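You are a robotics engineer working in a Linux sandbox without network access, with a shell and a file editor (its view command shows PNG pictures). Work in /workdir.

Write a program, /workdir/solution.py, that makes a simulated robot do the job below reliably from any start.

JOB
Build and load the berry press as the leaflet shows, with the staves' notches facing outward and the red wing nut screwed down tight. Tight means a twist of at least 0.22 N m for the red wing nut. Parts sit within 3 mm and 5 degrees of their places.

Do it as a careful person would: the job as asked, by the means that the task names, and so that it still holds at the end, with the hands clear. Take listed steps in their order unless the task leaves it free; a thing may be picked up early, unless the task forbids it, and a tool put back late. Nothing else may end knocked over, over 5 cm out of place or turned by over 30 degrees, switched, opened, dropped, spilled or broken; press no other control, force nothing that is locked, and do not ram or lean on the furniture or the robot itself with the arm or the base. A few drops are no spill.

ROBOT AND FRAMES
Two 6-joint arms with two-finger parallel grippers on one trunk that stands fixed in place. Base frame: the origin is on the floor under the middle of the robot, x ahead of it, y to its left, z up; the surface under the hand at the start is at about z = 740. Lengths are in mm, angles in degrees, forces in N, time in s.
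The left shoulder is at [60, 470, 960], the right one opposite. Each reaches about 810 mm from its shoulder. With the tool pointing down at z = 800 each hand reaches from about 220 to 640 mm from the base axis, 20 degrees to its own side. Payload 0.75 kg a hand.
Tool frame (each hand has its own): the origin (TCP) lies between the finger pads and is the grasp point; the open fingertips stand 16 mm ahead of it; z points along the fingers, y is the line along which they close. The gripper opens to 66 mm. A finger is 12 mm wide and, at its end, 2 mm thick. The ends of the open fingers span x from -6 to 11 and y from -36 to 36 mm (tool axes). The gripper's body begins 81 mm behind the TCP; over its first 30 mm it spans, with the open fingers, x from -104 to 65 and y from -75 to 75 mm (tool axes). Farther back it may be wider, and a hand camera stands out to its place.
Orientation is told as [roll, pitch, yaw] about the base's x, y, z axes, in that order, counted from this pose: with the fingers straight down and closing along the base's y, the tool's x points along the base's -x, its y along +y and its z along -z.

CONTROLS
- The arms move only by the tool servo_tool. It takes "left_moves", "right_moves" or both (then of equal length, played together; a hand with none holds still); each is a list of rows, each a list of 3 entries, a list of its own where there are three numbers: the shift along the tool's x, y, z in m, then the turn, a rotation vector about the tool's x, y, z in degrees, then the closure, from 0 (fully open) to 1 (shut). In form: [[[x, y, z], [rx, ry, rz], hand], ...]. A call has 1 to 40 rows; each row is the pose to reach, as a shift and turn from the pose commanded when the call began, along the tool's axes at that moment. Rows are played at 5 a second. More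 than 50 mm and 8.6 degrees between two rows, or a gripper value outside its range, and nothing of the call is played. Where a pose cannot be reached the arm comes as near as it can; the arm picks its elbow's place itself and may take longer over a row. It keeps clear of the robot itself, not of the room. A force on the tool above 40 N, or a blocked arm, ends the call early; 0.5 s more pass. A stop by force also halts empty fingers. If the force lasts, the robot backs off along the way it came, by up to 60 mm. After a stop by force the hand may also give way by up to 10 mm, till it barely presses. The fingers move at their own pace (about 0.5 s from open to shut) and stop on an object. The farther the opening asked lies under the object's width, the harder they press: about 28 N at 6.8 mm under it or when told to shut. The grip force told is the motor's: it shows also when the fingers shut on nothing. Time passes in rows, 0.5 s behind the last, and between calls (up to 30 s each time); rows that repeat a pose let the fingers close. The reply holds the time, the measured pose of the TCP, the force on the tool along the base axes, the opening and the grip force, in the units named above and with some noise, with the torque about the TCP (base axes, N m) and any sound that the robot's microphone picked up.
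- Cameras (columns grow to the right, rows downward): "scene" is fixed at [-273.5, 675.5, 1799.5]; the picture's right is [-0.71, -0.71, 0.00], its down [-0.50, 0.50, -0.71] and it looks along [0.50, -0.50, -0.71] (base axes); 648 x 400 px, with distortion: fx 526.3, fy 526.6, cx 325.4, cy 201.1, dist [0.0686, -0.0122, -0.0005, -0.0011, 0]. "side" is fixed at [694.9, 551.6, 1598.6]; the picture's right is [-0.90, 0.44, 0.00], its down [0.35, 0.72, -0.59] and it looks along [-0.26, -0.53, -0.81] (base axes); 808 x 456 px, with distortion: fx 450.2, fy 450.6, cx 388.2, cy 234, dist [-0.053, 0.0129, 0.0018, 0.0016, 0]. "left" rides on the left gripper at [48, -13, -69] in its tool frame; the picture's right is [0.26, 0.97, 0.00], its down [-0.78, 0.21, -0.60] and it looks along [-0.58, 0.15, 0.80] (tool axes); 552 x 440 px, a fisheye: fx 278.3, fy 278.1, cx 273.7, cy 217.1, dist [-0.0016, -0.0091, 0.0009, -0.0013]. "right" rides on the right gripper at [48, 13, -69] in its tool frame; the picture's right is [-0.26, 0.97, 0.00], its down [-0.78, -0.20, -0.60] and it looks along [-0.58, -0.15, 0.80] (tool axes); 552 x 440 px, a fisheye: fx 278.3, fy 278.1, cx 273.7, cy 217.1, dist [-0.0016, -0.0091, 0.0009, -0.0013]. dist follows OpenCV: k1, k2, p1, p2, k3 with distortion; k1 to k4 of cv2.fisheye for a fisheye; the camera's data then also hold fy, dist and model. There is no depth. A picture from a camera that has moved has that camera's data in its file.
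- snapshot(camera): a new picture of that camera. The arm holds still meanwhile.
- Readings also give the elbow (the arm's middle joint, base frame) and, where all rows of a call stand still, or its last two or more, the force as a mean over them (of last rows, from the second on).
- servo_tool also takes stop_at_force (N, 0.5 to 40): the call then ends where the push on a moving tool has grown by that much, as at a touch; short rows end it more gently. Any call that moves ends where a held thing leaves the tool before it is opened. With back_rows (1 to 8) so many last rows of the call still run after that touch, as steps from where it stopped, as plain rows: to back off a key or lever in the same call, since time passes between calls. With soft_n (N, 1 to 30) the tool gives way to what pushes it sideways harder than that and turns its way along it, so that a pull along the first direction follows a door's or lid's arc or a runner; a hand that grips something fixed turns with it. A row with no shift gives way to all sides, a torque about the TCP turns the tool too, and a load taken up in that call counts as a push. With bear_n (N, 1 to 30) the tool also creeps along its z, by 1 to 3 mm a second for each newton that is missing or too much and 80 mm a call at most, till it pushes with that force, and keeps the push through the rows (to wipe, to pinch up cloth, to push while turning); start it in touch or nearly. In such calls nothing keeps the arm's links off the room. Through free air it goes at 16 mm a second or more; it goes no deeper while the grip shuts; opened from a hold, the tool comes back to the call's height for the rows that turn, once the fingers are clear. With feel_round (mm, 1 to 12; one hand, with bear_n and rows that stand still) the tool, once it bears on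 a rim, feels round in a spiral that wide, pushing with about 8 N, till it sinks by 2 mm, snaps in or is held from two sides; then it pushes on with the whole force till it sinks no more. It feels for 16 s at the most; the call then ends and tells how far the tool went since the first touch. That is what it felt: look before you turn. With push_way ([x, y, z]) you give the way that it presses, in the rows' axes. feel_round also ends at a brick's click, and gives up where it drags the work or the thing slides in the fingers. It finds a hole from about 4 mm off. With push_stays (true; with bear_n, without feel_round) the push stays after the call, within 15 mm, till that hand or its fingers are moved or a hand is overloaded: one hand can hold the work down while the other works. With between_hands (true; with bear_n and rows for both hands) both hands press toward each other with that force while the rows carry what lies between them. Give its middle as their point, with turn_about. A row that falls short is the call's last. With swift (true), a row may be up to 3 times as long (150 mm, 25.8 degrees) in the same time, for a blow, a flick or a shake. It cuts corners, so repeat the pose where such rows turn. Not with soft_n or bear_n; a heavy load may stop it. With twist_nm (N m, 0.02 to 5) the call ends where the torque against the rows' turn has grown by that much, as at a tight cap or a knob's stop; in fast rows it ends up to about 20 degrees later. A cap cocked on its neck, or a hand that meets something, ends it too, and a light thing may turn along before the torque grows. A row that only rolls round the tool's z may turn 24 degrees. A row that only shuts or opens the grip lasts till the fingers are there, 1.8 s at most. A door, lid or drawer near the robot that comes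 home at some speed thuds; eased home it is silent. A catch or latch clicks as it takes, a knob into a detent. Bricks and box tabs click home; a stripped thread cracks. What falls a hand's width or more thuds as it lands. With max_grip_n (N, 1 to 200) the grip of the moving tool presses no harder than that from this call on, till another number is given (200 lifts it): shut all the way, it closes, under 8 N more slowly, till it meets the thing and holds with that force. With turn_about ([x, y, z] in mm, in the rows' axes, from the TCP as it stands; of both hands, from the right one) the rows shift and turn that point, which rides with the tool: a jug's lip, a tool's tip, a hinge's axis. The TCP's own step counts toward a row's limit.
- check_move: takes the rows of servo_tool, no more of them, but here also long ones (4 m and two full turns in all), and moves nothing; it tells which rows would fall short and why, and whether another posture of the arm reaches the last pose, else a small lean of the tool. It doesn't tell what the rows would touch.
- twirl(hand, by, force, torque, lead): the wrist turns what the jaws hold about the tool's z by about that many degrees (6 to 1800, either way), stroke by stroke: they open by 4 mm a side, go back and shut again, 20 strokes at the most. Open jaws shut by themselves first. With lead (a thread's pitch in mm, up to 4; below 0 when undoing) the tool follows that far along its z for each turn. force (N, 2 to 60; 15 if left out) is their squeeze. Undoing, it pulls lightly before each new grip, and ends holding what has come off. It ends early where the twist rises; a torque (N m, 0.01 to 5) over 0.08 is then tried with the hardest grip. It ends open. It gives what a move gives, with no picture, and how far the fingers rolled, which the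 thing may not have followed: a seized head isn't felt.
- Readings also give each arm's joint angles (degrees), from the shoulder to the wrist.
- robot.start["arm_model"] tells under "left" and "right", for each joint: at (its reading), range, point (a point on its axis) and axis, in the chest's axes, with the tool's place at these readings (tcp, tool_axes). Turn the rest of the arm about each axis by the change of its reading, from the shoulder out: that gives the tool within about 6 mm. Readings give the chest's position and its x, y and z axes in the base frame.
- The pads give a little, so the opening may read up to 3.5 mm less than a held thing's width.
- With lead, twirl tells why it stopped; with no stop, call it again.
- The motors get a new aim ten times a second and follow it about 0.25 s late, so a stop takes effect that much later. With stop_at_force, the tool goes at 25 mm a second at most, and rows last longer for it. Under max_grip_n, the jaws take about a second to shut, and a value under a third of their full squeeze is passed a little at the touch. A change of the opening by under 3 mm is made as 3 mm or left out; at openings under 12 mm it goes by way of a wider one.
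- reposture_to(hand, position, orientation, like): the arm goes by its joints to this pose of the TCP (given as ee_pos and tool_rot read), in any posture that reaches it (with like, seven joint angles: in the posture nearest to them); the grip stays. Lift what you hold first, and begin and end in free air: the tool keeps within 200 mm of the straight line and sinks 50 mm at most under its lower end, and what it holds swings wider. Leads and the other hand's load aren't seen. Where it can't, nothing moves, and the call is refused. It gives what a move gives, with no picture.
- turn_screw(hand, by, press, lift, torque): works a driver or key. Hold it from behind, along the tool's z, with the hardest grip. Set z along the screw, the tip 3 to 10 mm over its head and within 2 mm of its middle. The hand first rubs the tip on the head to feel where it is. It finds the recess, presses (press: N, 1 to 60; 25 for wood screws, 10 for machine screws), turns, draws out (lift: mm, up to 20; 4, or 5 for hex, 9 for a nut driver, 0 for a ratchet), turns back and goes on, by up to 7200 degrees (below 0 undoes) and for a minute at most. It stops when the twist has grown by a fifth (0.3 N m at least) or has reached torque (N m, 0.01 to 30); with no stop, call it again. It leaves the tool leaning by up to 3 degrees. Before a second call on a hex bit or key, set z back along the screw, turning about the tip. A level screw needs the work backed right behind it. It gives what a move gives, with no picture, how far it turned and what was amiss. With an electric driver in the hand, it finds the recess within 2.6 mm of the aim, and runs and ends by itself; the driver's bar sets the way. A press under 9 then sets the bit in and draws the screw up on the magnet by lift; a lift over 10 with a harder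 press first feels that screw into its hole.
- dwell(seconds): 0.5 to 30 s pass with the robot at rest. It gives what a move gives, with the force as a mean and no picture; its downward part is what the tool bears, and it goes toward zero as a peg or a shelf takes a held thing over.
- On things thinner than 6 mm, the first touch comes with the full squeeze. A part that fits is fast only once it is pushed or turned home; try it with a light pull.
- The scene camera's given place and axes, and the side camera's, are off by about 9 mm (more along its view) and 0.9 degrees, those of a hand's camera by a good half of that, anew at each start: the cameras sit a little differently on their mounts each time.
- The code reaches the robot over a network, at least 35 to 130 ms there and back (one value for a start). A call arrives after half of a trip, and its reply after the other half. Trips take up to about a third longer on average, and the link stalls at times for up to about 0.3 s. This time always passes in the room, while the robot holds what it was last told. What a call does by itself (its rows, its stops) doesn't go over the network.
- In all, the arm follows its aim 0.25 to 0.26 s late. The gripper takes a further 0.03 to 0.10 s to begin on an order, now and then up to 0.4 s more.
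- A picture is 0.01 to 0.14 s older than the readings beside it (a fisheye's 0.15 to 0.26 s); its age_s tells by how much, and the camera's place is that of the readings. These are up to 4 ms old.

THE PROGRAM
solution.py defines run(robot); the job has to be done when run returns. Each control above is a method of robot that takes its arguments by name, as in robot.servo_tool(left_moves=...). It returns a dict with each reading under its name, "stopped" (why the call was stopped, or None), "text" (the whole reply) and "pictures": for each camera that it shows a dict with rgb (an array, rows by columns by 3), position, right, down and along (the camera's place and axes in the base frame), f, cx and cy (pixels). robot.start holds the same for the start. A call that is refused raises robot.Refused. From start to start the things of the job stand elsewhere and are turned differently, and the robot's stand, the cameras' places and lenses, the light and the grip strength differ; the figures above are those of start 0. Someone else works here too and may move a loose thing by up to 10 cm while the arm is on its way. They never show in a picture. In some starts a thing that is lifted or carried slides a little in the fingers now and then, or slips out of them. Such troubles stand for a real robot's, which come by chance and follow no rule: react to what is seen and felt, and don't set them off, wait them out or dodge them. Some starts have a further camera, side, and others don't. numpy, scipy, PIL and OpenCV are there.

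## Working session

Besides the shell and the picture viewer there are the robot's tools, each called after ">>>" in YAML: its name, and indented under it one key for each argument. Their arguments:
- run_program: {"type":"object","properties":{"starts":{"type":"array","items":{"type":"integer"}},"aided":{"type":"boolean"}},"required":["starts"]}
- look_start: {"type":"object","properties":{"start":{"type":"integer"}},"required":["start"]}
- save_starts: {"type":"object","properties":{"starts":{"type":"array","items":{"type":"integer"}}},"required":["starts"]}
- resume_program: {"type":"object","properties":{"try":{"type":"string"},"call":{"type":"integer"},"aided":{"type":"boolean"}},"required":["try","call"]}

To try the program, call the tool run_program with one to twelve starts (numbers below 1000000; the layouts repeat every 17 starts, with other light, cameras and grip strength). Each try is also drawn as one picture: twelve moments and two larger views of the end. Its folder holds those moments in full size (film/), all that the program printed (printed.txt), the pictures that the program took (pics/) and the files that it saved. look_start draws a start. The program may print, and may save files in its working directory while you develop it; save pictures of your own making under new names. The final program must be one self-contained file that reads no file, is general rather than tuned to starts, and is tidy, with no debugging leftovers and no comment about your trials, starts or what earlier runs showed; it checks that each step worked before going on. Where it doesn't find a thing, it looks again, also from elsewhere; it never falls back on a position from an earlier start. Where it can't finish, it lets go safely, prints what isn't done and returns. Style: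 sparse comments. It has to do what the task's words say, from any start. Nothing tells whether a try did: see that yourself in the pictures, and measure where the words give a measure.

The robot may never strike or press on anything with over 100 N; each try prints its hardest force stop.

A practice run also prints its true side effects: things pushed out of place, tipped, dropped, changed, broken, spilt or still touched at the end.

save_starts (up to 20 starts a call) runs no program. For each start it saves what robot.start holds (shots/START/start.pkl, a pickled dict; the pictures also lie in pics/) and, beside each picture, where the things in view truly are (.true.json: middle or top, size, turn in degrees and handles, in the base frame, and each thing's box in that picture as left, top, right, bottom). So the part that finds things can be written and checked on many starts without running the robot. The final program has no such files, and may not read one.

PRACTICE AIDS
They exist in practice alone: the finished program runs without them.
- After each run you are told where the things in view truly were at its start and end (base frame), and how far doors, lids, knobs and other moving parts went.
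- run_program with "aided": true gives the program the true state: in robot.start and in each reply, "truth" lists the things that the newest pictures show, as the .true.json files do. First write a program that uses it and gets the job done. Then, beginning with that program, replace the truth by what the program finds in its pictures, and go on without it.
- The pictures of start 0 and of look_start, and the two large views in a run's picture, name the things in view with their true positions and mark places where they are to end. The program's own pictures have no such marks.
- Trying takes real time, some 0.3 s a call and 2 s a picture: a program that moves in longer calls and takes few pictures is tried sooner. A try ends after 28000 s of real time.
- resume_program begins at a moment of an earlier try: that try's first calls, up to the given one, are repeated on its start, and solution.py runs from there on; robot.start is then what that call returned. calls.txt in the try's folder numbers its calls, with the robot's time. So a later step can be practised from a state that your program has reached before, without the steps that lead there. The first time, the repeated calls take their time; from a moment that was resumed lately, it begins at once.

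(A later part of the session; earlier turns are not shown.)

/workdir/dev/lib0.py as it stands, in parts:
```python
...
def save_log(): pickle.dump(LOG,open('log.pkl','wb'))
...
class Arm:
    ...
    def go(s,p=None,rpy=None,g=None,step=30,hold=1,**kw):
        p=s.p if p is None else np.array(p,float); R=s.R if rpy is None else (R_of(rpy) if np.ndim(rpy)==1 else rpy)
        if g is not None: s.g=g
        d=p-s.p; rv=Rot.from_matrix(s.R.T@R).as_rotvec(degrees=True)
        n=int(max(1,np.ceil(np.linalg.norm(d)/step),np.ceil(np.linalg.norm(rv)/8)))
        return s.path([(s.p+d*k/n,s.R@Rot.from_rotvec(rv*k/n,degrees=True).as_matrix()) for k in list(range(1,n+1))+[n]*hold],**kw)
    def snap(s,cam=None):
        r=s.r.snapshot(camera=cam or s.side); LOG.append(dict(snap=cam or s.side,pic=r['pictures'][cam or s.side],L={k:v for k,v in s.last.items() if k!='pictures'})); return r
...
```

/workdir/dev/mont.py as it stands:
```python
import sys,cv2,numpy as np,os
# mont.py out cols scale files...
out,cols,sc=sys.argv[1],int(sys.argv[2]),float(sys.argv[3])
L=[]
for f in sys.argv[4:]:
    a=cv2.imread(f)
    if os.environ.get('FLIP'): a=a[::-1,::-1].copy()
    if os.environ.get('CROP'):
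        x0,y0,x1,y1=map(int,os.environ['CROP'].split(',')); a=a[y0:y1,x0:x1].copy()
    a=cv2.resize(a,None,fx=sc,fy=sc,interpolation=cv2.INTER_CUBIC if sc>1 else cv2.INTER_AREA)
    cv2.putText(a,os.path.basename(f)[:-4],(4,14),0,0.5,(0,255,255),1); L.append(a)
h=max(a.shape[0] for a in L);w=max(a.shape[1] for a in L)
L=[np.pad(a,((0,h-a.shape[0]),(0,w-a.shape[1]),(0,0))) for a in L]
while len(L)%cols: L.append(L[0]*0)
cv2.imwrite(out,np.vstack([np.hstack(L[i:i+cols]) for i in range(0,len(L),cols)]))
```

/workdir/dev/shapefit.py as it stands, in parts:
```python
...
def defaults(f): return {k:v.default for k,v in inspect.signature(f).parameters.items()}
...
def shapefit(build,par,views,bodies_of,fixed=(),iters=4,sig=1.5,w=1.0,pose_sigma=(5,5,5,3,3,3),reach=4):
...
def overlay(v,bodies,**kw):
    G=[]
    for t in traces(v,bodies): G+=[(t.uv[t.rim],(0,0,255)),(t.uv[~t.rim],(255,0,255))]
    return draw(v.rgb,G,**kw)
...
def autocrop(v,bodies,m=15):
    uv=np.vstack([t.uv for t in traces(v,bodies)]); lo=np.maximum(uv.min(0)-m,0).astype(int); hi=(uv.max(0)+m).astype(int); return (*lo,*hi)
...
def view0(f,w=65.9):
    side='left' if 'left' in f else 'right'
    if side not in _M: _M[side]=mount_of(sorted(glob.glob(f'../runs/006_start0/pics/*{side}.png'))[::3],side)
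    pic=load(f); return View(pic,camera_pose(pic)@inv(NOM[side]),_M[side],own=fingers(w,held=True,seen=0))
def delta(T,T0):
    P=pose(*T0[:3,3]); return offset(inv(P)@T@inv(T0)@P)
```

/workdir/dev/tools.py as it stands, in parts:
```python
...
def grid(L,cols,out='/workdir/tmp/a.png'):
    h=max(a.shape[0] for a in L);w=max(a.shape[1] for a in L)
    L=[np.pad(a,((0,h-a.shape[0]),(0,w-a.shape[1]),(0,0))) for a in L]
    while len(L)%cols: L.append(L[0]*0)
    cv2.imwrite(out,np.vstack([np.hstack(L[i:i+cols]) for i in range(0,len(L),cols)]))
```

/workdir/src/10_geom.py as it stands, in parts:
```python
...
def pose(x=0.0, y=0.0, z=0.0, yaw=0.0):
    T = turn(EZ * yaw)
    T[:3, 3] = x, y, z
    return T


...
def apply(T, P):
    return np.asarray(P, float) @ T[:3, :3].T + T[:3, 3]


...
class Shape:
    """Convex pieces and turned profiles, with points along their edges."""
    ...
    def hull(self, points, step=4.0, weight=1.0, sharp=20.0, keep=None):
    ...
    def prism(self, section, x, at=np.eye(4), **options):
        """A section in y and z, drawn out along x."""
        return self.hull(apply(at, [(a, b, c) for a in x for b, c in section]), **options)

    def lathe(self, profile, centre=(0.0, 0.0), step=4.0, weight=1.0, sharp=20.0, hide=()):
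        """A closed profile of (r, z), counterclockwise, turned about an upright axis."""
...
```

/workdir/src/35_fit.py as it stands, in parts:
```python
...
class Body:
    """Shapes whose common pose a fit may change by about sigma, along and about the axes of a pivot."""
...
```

View /workdir/tmp/a.png

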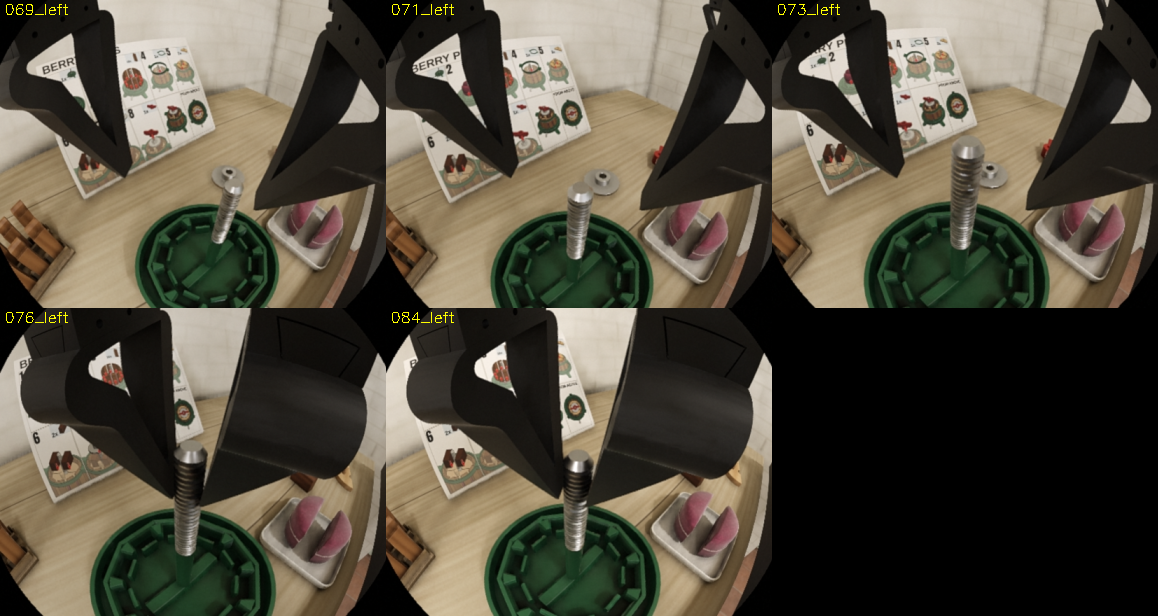

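```bash
cd /workdir
cat dev/lib0.py > solution.py; cat >> solution.py <<'E'
def run(robot):
    a=Arm(robot,'left')
    u=np.array([-.58,.814,0]); P=np.array([381.5,19,0])+94*u+[-2,7,0]
    a.go(P+[0,0,900],[0,0,35.5],g=.7)
    a.go(P+[0,0,835],step=15,hold=3); a.snap()
    a.go(P+[0,0,802],step=6,hold=3); a.snap()
    a.go(g=1,hold=5); a.snap()
    for k in (5,10,15,20,25,30,40,50,60,70):
        L=a.go(P+[0,0,808]+k*u,step=4,hold=1)
    a.snap()
    a.go(a.p-8*u,step=4); a.go(g=.7,hold=3); a.go(a.p+[0,0,100])
    save_log()
E
```

```text
(no output)
```

>>> run_program:
  starts: [0]

```text
start 0: the program ran to its end; ended at 26 s after 21 calls; force stops 0; side effects: none; picture: runs/009_start0/film.png
truly, at the start (base frame, mm): press base middle [372.0, 18.0, 848.0], turned -84.0 degrees; oak stave middle [458.0, 373.0, 795.0], turned -63.0 degrees; oak stave middle [479.0, 334.0, 795.0], turned -63.0 degrees; oak stave middle [499.0, 295.0, 795.0], turned -63.0 degrees; oak stave middle [519.0, 255.0, 795.0], turned -63.0 degrees; oak stave middle [539.0, 216.0, 795.0], turned -63.0 degrees; oak stave middle [512.0, 400.0, 795.0], turned -63.0 degrees; oak stave middle [532.0, 361.0, 795.0], turned -63.0 degrees; oak stave middle [552.0, 322.0, 795.0], turned -63.0 degrees; oak stave middle [572.0, 283.0, 795.0], turned -63.0 degrees; oak stave middle [592.0, 244.0, 795.0], turned -63.0 degrees; green hoop middle [291.0, 272.0, 748.0], turned -82.0 degrees; pulp bag middle [336.0, -188.0, 775.0], turned -89.0 degrees; half board middle [301.0, -461.0, 760.0], turned -73.0 degrees; press block middle [383.0, -319.0, 758.0], turned 79.0 degrees; pulp bag middle [266.0, -189.0, 775.0], turned 91.0 degrees
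truly, at the end (base frame, mm): press base middle [344.0, 61.0, 848.0], turned -83.0 degrees; oak stave middle [458.0, 373.0, 795.0], turned -63.0 degrees; oak stave middle [479.0, 334.0, 795.0], turned -63.0 degrees; oak stave middle [499.0, 295.0, 795.0], turned -63.0 degrees; oak stave middle [519.0, 255.0, 795.0], turned -63.0 degrees; oak stave middle [539.0, 216.0, 795.0], turned -63.0 degrees; oak stave middle [512.0, 400.0, 795.0], turned -63.0 degrees; oak stave middle [532.0, 361.0, 795.0], turned -63.0 degrees; oak stave middle [552.0, 322.0, 795.0], turned -63.0 degrees; oak stave middle [572.0, 283.0, 795.0], turned -63.0 degrees; oak stave middle [592.0, 244.0, 795.0], turned -63.0 degrees; green hoop middle [291.0, 272.0, 748.0], turned -82.0 degrees; pulp bag middle [336.0, -188.0, 775.0], turned -89.0 degrees; half board middle [301.0, -461.0, 760.0], turned -73.0 degrees; press block middle [383.0, -319.0, 758.0], turned 79.0 degrees; pulp bag middle [266.0, -189.0, 775.0], turned 91.0 degrees
left cmd [325.  102.5 900. ] [ 0.   0.  35.5] err [ 3.6 -2.6  5.8] [-0.6 -0.5 -0. ] F [-0.3, 0.4, 2.7] w 19.4 []
left cmd [325.  102.5 835. ] [ 0.   0.  35.5] err [ 1.9 -2.6  7.6] [-0.5 -0.5  0.2] F [0.7, -1.4, 3.2] w 19.4 []
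left cmd [325.  102.5 802. ] [ 0.   0.  35.5] err [ 2.7 -3.3 15.6] [-0.8 -0.7 -0. ] F [-4.5, 6.7, 21.0] w 17.3 []
left cmd [325.  102.5 802. ] [ 0.   0.  35.5] err [ 3.3 -3.8 12.5] [-0.8 -0.8 -1.5] F [-3.3, 4.8, 14.1] w 6.5 []
left cmd [322.1 106.6 808. ] [ 0.   0.  35.5] err [ 6.  -7.5  6.4] [-1.2 -1.1 -1.5] F [9.8, -12.4, 3.9] w 6.5 []
left cmd [319.2 110.7 808. ] [ 0.   0.  35.5] err [  8.8 -11.3   6.2] [-1.9 -1.5 -1.6] F [14.0, -18.7, -0.9] w 6.5 []
left cmd [316.3 114.7 808. ] [ 0.   0.  35.5] err [ 10.1 -13.7   6.3] [-2.5 -2.1 -1.6] F [18.1, -24.7, -2.9] w 6.5 []
left cmd [313.4 118.8 808. ] [ 0.   0.  35.5] err [ 10.3 -14.8   6.5] [-2.4 -2.  -1.5] F [18.2, -25.4, -4.9] w 6.5 []
left cmd [310.5 122.9 808. ] [ 0.   0.  35.5] err [ 10.9 -15.6   6.7] [-2.5 -2.1 -1.4] F [16.8, -24.9, -3.9] w 6.5 []
left cmd [307.6 126.9 808. ] [ 0.   0.  35.5] err [ 11.  -15.6   6.9] [-2.5 -2.1 -1.3] F [16.8, -23.9, -0.3] w 6.5 []
left cmd [301.8 135.1 808. ] [ 0.   0.  35.5] err [ 11.1 -16.2   7.3] [-2.6 -2.2 -1.2] F [16.1, -24.9, 0.3] w 6.5 []
left cmd [296.  143.2 808. ] [ 0.   0.  35.5] err [ 11.7 -16.5   7.7] [-2.6 -2.2 -1. ] F [16.6, -26.4, 0.7] w 6.5 []
left cmd [290.2 151.4 808. ] [ 0.   0.  35.5] err [ 11.9 -17.    8.1] [-2.7 -2.3 -1. ] F [17.0, -24.3, 0.4] w 6.5 []
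left cmd [284.4 159.5 808. ] [ 0.   0.  35.5] err [ 13.5 -18.7   9.1] [-3.1 -2.5 -1. ] F [17.1, -24.4, -1.9] w 6.5 []
left cmd [289. 153. 808.] [ 0.   0.  35.5] err [  8.7 -12.3   9.3] [-2.5 -2.1 -0.9] F [4.8, -7.6, -2.3] w 6.5 []
left cmd [289. 153. 808.] [ 0.   0.  35.5] err [ 5.1 -6.8  6.9] [-1.5 -1.  -0.4] F [2.5, -5.6, 2.8] w 21.2 []
left cmd [289. 153. 908.] [ 0.   0.  35.5] err [-0.7  1.8 -7.6] [ 0.7  0.5 -0.1] F [0.8, -0.3, -5.6] w 20.2 []
```

```bash
cd /workdir; ls runs/009_start0/pics | grep png; FLIP=1 CROP=130,220,430,440 python3 dev/mont.py tmp/a.png 2 2.5 runs/007_start0/pics/{008,014,018,020}_left.png
```

```text
000_left.png
000_right.png
000_scene.png
000_side.png
003_left.png
006_left.png
008_left.png
021_left.png
```

View /workdir/tmp/a.png

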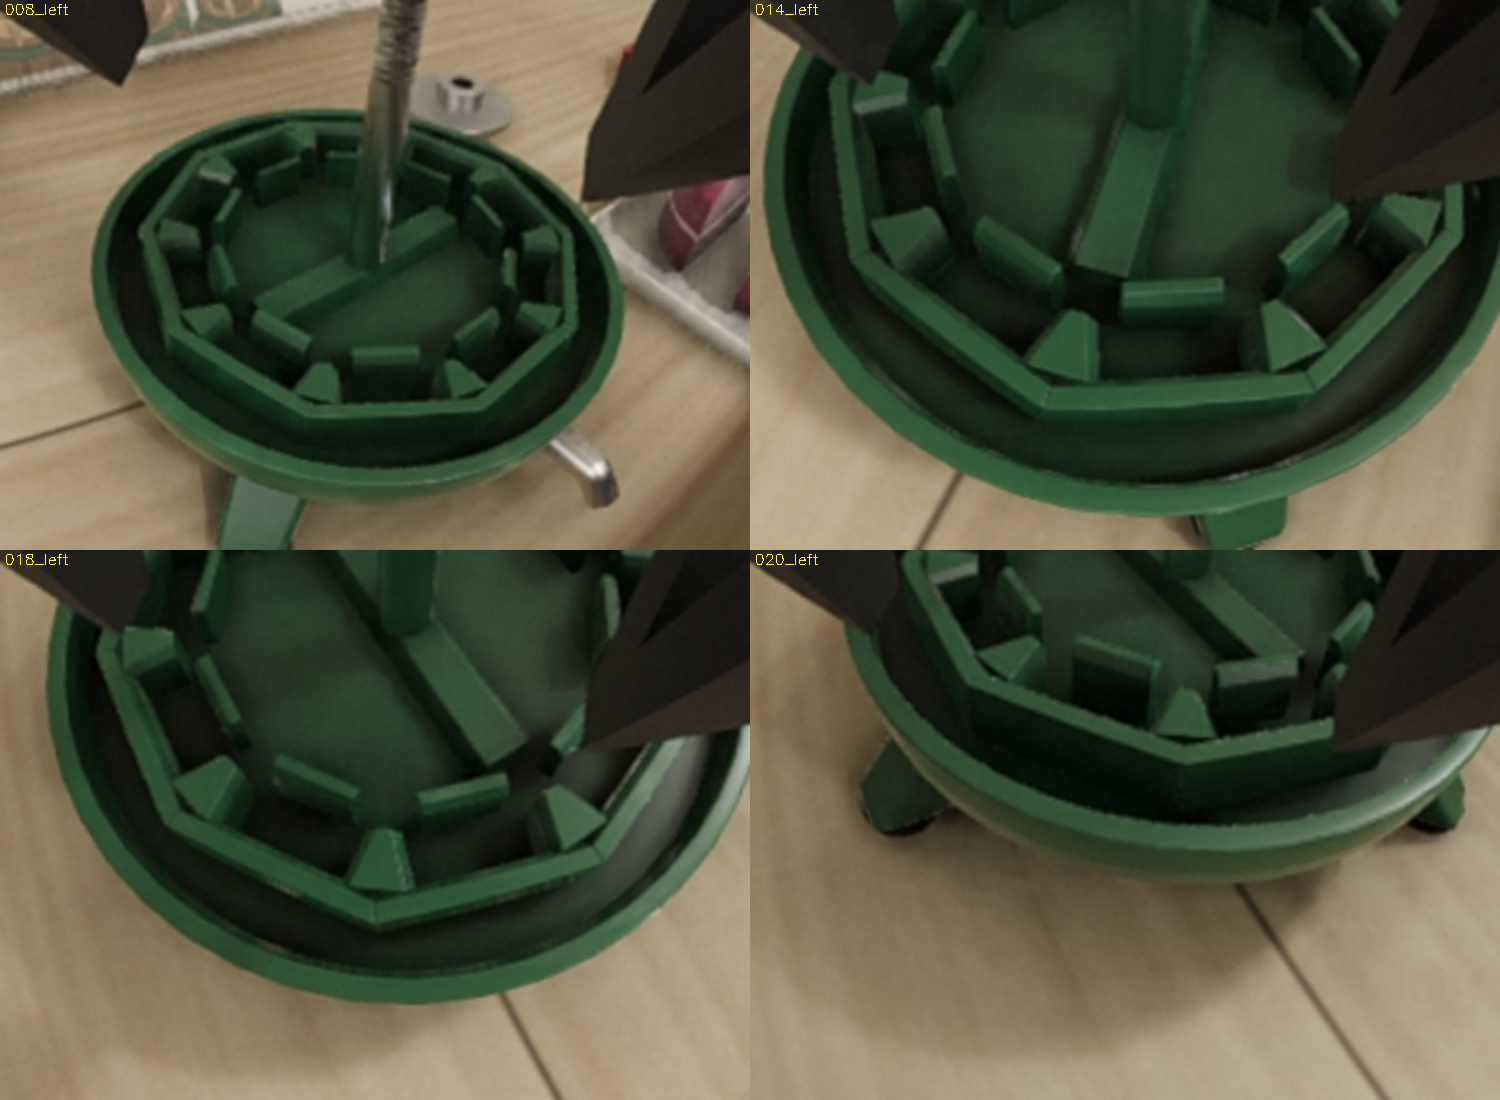

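```bash
cd /workdir; cat > dev/crops.py <<'E'
import sys,cv2,numpy as np
# crops.py cols scale gamma file:x0,y0,x1,y1 ... (coords in flipped picture)
from tools import grid
L=[]
for s in sys.argv[4:]:
    f,c=s.split(':'); x0,y0,x1,y1=map(int,c.split(',')); a=cv2.imread(f)
    if 'left' in f or 'right' in f: a=a[::-1,::-1]
    a=(255*(a[y0:y1,x0:x1]/255.)**float(sys.argv[3])).astype(np.uint8)
    L.append(cv2.resize(a,None,fx=float(sys.argv[2]),fy=float(sys.argv[2]),interpolation=cv2.INTER_CUBIC))
grid(L,int(sys.argv[1]))
E
python3 dev/crops.py 2 3 .65 runs/007_start0/pics/029_left.png:180,80,410,235 runs/006_start0/pics/048_right.png:140,110,370,250 runs/009_start0/pics/003_left.png:170,200,400,380 runs/007_start0/pics/012_left.png:170,260,400,440
```

```text
(no output)
```

View /workdir/tmp/a.png

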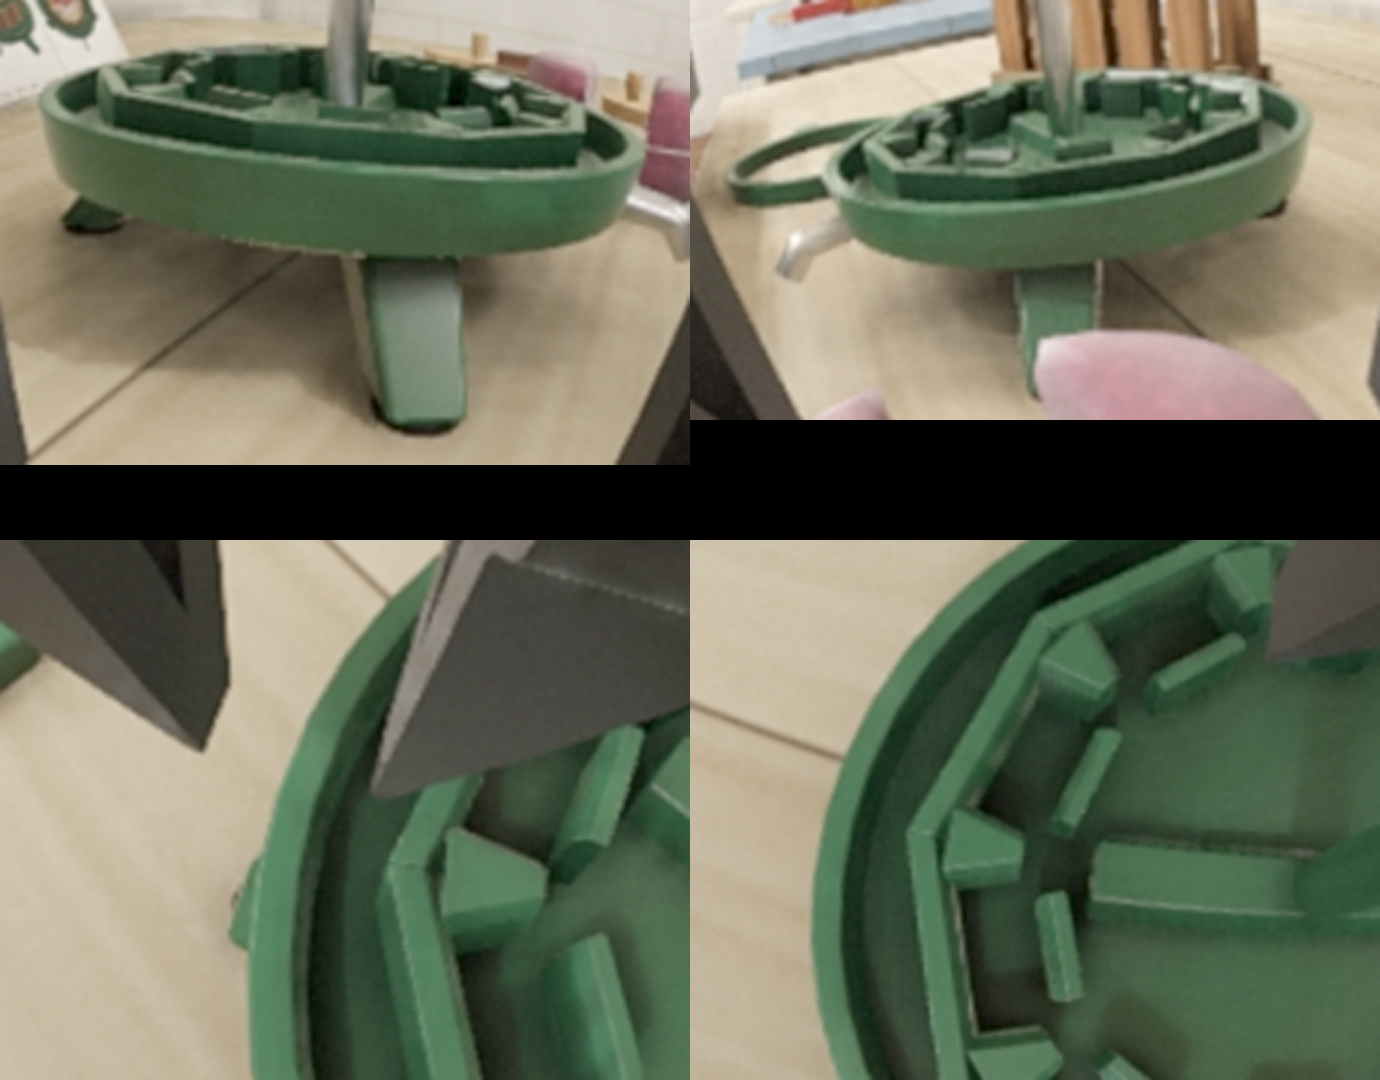

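```bash
cd /workdir/dev; cat > base2.py <<'E'
from shapefit import *
def build(R=97,Rb=91,Rm=95,zm=46,Ri=92,zt=62,zb=38,zf=51,A=77,At=72,Ai=69.8,zd=68,zc=64,Li=50.4,Lt=53,Lo=54.6,zl=68,zlc=64,lw=10,rw=9.2,rwt=6.3,rl=45.8,zr=58,rs=7,rt=6.7,zth=130,zs=216,dw=15.2,dwt=17,di=59,dit=61,zw=68,zwc=64,do=73.5,gr=106,gw=9,gz=7,hr=80,hw=13):
    s=Shape('green')
    s.lathe([(0,zb),(Rb,zb),(Rm,zm),(R,zt),(Ri,zt),(Ri,zf),(0,zf)],hide=(5,),sharp=40)
    p=Shape('steel').lathe([(0,zr),(rs,zr),(rs,zth),(rt,zth+1),(rt,zs-4),(rt-3,zs),(0,zs)],hide=(1,2,3))
    t=np.tan(np.radians(18))
    for k in range(10):
        at=pose(yaw=18+36*k)
        s.hull(apply(at,[(r,sg*r*t,z) for sg in(-1,1) for r,z in((A,zf),(A,zd),(At,zd),(Ai,zc),(Ai,zf))]),keep=lambda a,b:min(a[2],b[2])>zf+1 and abs(a[2]-b[2])<.1 and np.hypot(*(a-b)[:2])>20,sharp=35)
        s.hull(apply(at,[(r,sg*lw,z) for sg in(-1,1) for r,z in((Li,zf),(Li,zl),(Lt,zl),(Lo,zlc),(Lo,zf))]),keep=lambda a,b:max(a[2],b[2])>zf+1,sharp=35)
        c,n=np.cos(np.radians(18)),np.sin(np.radians(18))
        half=[(x,(x*n-w)/c,z) for x,w,z in ((di,dw,zf),(di,dw,zwc),(do,dw,zf),(do,dw,zwc),(dit,dwt,zw),(do,dwt,zw))]
        P=np.array(half); P=np.vstack([P,P*[1,-1,1]])
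        s.hull(apply(pose(yaw=36*k),P),keep=lambda a,b:min(a[2],b[2])>max(zwc,zf)+.5,sharp=35)
    s.prism([(-rw,zf),(rw,zf),(rwt,zr),(-rwt,zr)],(-rl,rl))
    for a in (90,210,330):
        s.hull(apply(pose(yaw=a),[(r,sg*w,z) for sg in(-1,1) for r,w,z in((gr,gw,3),(gr,gw,gz),(gr-18,gw,3),(hr,hw,zb),(hr-26,hw,zb))]),keep=lambda a,b:min(a[2],b[2])<zb-1)
    return [(s,np.eye(4)),(p,np.eye(4))]
if __name__=='__main__':
    fs=[f'../runs/007_start0/pics/{n:03d}_left.png' for n in (8,14,18,29,3,6,12,20,26)]+[f'../runs/006_start0/pics/{n:03d}_left.png' for n in (3,6,17,20)]+[f'../runs/006_start0/pics/{n:03d}_right.png' for n in (0,48)]+[f'../runs/008_start0/pics/{n:03d}_left.png' for n in (69,71,73)]
    B=pose(381.5,19,740,-84); S=build(); V=[]; T0=[]
    for f in fs:
        v=view0(f); T0.append(v.tool); b=Body(S,B); fit(v,[b],(6,6,6,3,3,3),reach=30); V.append(v)
    v=view0('../runs/009_start0/pics/003_left.png',19.4); fs.append('../runs/009_start0/pics/003_left.png'); T0.append(v.tool); fit(v,[Body(S,B)],(6,6,6,3,3,3),reach=30); V.append(v)
    par=defaults(build)
    par=shapefit(build,par,V,[[B]]*len(V),fixed=('R','zs','zm','zth'),iters=6,w=1.5,sig=3,reach=8)
    par=shapefit(build,par,V,[[B]]*len(V),fixed=('R','zs','zm','zth'),iters=6,w=.8,sig=2)
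    for f,v,t in zip(fs,V,T0): print(f[-22:],delta(v.tool,t))
    S=build(**par); b=Body(S,B); pickle.dump((par,[v.tool for v in V],fs),open('base.pkl','wb'))
    grid([overlay(v,[b],s=2.2,crop=autocrop(v,[b],5)) for v in (V[1],V[3],V[4],V[7])],2)
E
time python3 base2.py
```

```text
left [ 0.63 -1.69  0.65  0.21  0.39 -0.64] [np.float64(0.8774590685110477), np.float64(0.8608142461166854)]
right [ 0.2   1.27 -0.94 -1.06  0.43  0.37] [np.float64(0.7859776201888674), np.float64(0.8872268035476848)]
scores [0.72 0.74 0.76 0.6  0.77 0.77 0.76 0.72 0.64 0.72 0.71 0.64 0.65 0.71 0.58 0.77 0.77 0.78 0.67]
Rb=91.4(0.2), Rm=93.4(0.3), Ri=91.4(0.1), zt=61.7(0.3), zb=39.6(0.4), zf=50.0(0.4), A=77.3(0.1), At=71.7(0.1), Ai=70.3(0.3), zd=67.3(0.3), zc=65.0(1.0), Li=50.7(0.1), Lt=54.2(0.1), Lo=55.0(0.1), zl=67.5(0.3), zlc=65.7(0.6), lw=10.0(0.1), rw=8.9(0.1), rwt=6.4(0.1), rl=45.9(0.2), zr=57.7(0.3), rs=6.7(0.1), rt=6.8(0.1), dw=15.2(3.0), dwt=16.1(0.1), di=59.0(3.0), dit=59.5(0.2), zw=67.5(0.3), zwc=64.0(3.0), do=74.0(0.1), gr=105.8(0.3), gw=9.9(0.2), gz=2.3(0.7), hr=77.6(1.5), hw=12.6(0.3)
scores [0.72 0.74 0.76 0.58 0.75 0.75 0.77 0.71 0.62 0.71 0.7  0.64 0.65 0.7  0.56 0.76 0.75 0.77 0.69]
Rb=91.6(0.3), Rm=93.5(0.3), Ri=91.5(0.1), zt=61.9(0.3), zb=39.7(0.4), zf=50.1(0.4), A=77.3(0.1), At=72.1(0.1), Ai=70.2(0.1), zd=67.3(0.3), zc=64.6(0.3), Li=50.6(0.1), Lt=54.4(0.1), Lo=55.2(0.1), zl=67.3(0.3), zlc=65.9(0.6), lw=10.0(0.1), rw=9.1(0.1), rwt=6.4(0.1), rl=45.9(0.2), zr=57.4(0.3), rs=6.9(0.1), rt=6.9(0.1), dw=15.2(2.0), dwt=16.3(0.1), di=59.0(2.0), dit=59.6(0.2), zw=67.4(0.3), zwc=64.0(2.0), do=73.4(0.1), gr=105.7(0.4), gw=10.1(0.2), gz=2.4(0.7), hr=76.6(1.5), hw=12.8(0.3)
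art0/pics/008_left.png [-2.27 -6.63  1.77 -1.33 -2.22 -0.29]
art0/pics/014_left.png [-0.3  -6.22 -1.18 -1.   -2.09  0.2 ]
art0/pics/018_left.png [-2.69 -5.49 -2.35 -1.34 -1.78  0.37]
art0/pics/029_left.png [ 0.14 -0.79 -0.96 -0.86 -2.15 -0.15]
art0/pics/003_left.png [ 0.73 -6.27 -0.4  -0.71 -2.3   0.29]
art0/pics/006_left.png [ 1.1  -4.7  -0.37 -0.3  -2.24  0.15]
art0/pics/012_left.png [ 2.64 -3.53 -1.62  0.05 -2.24 -0.1 ]
art0/pics/020_left.png [-1.41 -3.93 -1.35 -0.6  -1.57  0.43]
art0/pics/026_left.png [ 2.77 -2.05 -2.61 -1.22 -2.71 -0.54]
art0/pics/003_left.png [-1.85 -6.08  1.77 -1.32 -2.27 -0.27]
art0/pics/006_left.png [-7.92 -6.88  0.59 -0.85 -0.37 -1.24]
art0/pics/017_left.png [-7.33 -1.49 -3.71  0.47 -0.   -0.77]
art0/pics/020_left.png [-7.06 -2.8  -1.9   2.04 -3.57 -4.23]
rt0/pics/000_right.png [ 5.94 -0.49 -0.74  0.66 -0.6   2.1 ]
rt0/pics/048_right.png [ 0.99  0.97 -1.67  0.92 -2.3   1.93]
art0/pics/069_left.png [ 0.91 -6.33  0.03 -0.71 -2.24  0.29]
art0/pics/071_left.png [ 0.38 -6.33 -0.16 -0.77 -2.21  0.22]
art0/pics/073_left.png [ 0.37 -6.36  0.15 -0.86 -2.21  0.15]
art0/pics/003_left.png [ 1.93 -2.09 -1.77  0.02 -1.96 -0.2 ]
real	0m40.936s
user	1m2.728s
sys	0m0.248s
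```

View /workdir/tmp/a.png

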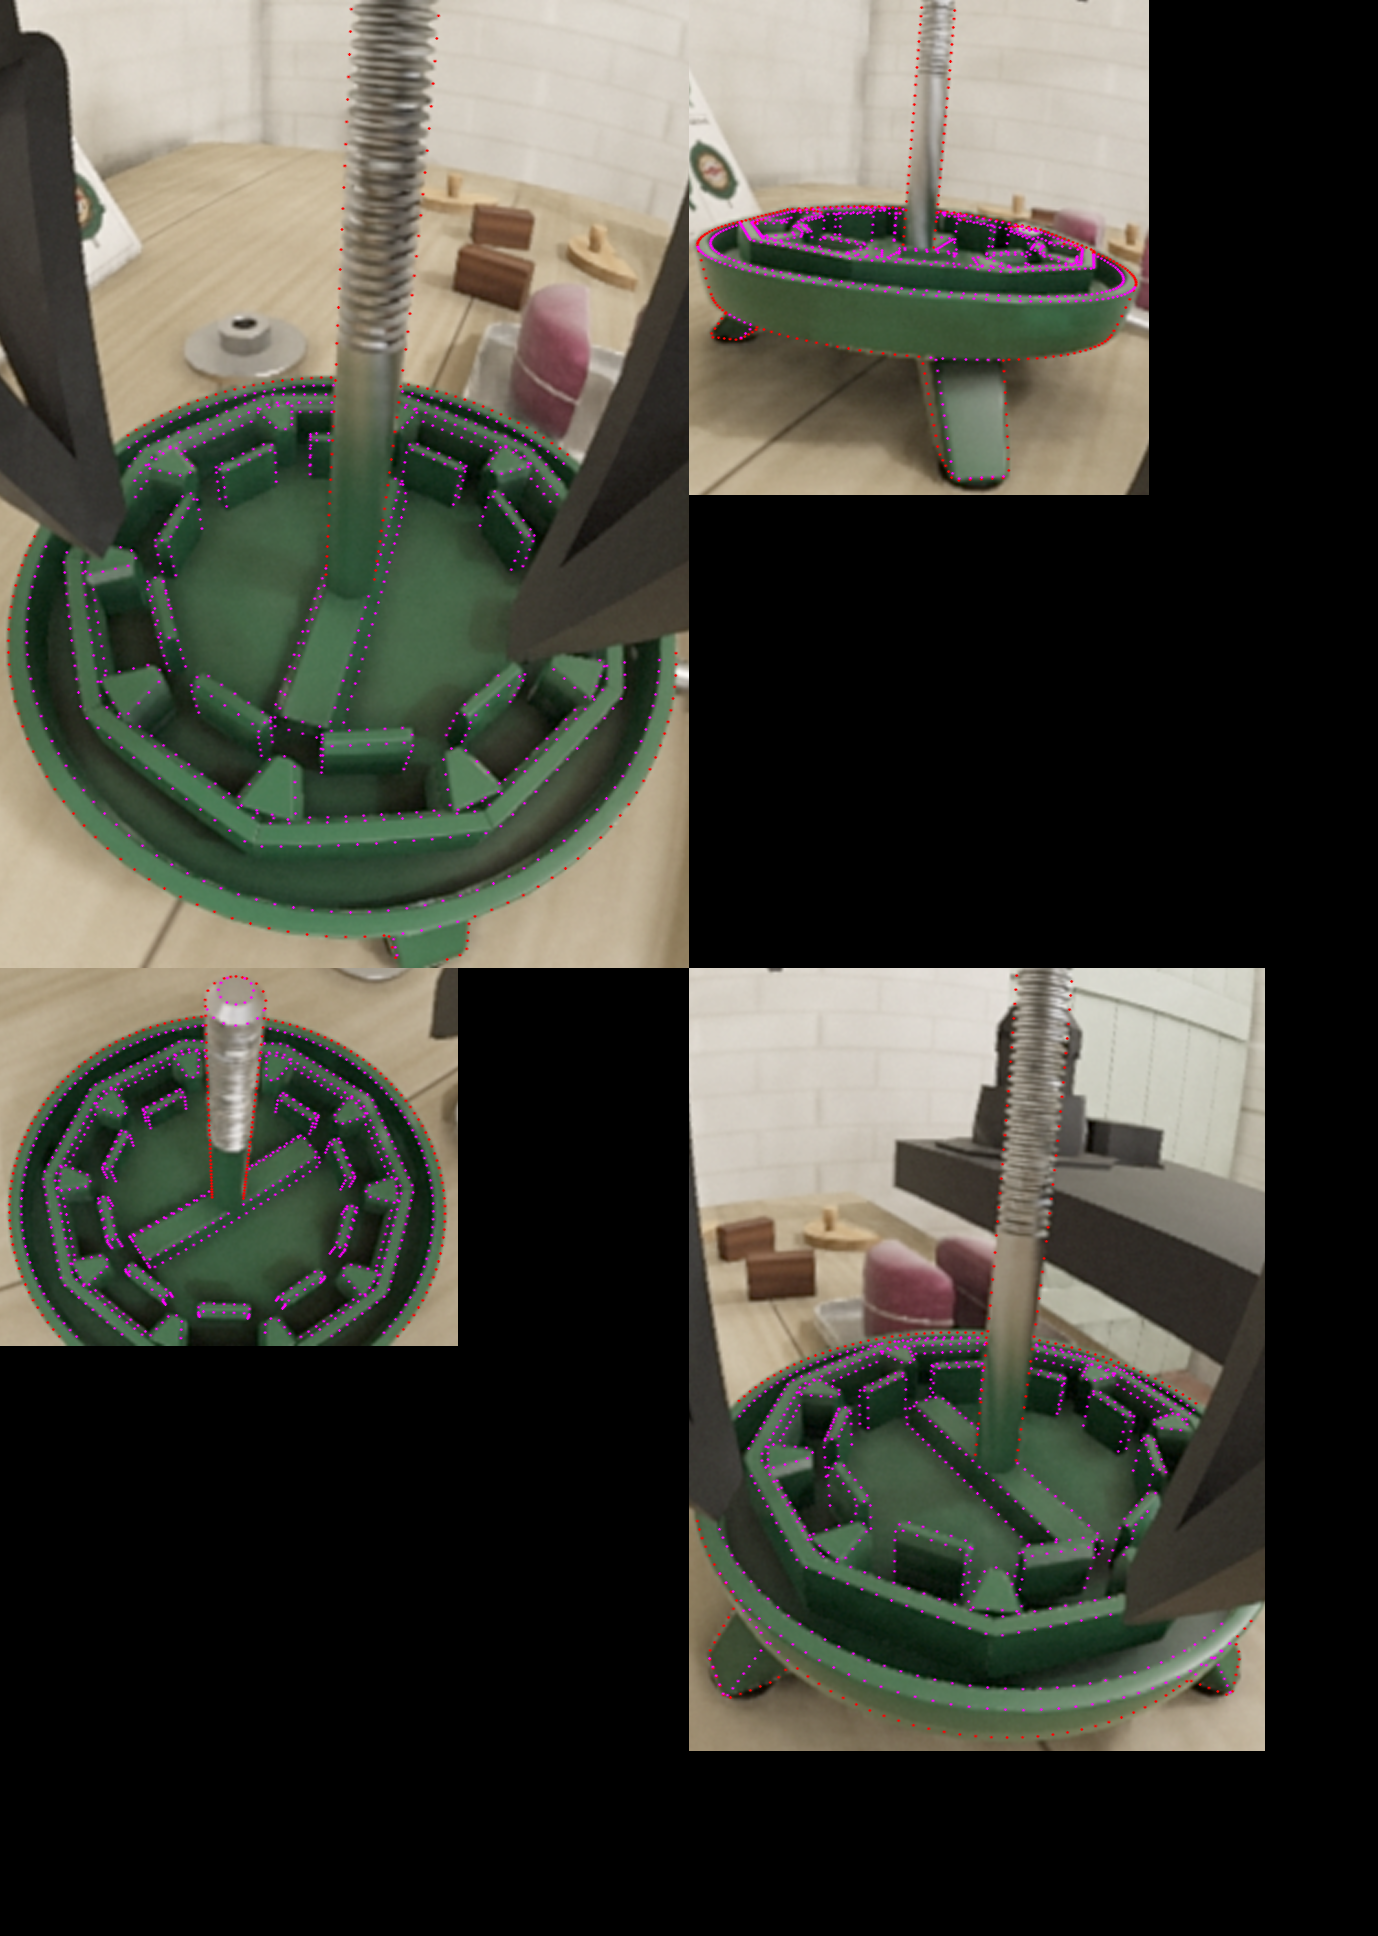

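```bash
cd /workdir; R=runs/006_start0/pics; L=runs/007_start0/pics; python3 dev/crops.py 3 2.8 .7 $R/079_right.png:195,220,355,340 $R/082_right.png:190,230,350,350 $R/071_right.png:130,265,315,385 $R/073_right.png:130,250,315,400 $R/054_right.png:170,250,355,400 $L/046_left.png:170,150,355,300; FLIP=1 python3 dev/mont.py tmp/b.png 3 0.8 $L/{033,037,041}_left.png
```

```text
(no output)
```

View /workdir/tmp/a.png

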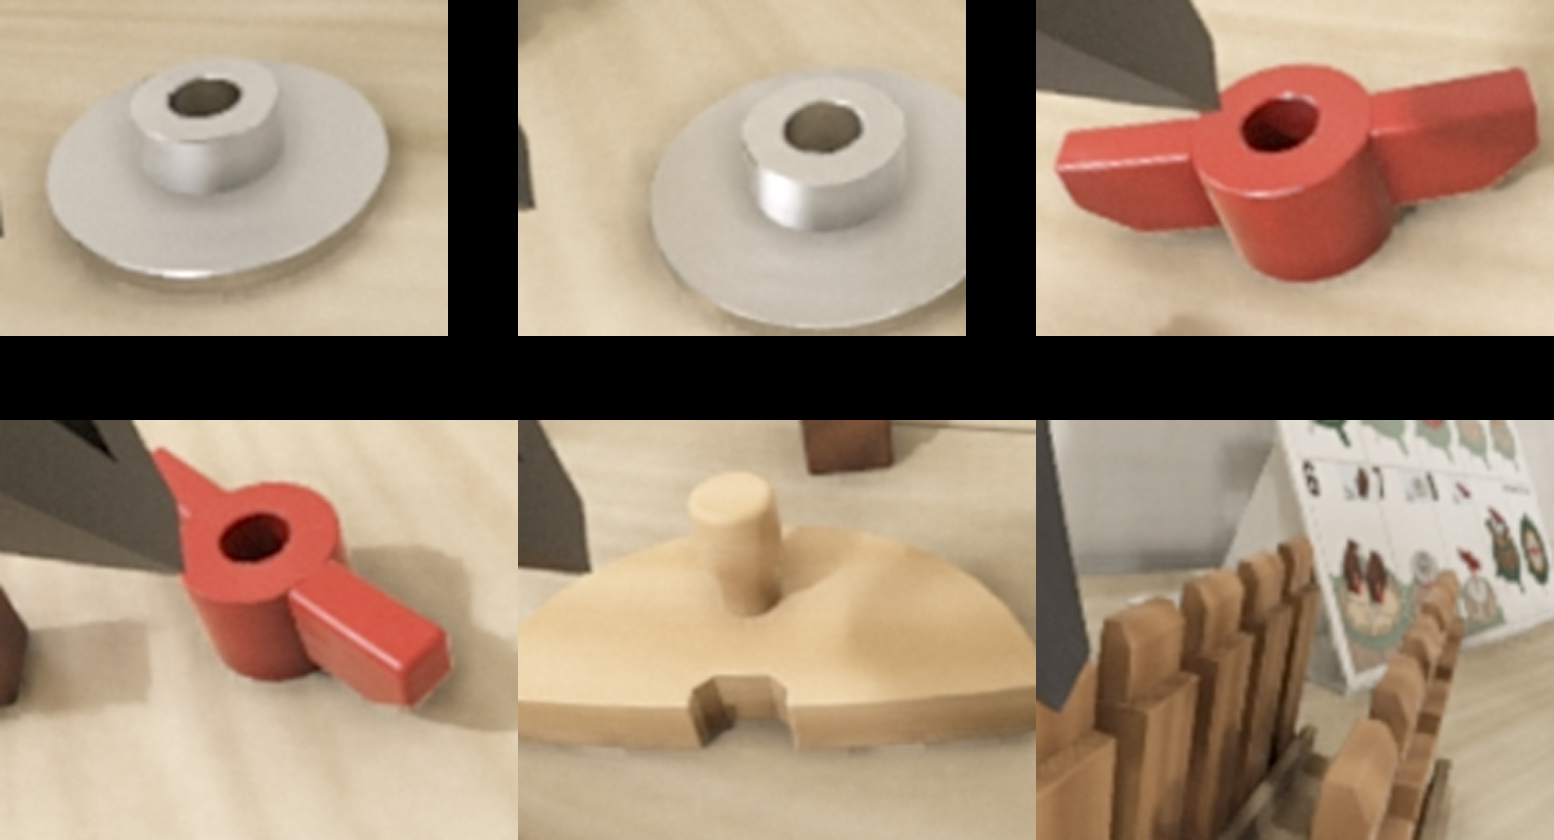

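View /workdir/tmp/b.png

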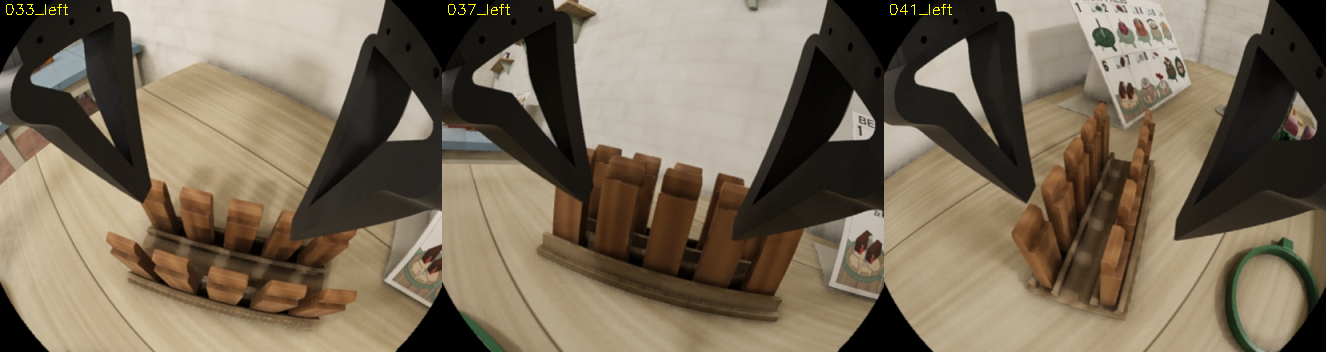

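```bash
cd /workdir; L=runs/007_start0/pics; python3 dev/crops.py 2 4 .55 $L/046_left.png:140,190,340,400 $L/043_left.png:170,180,350,400 $L/037_left.png:190,180,380,280 $L/035_left.png:180,190,370,310
```

```text
(no output)
```

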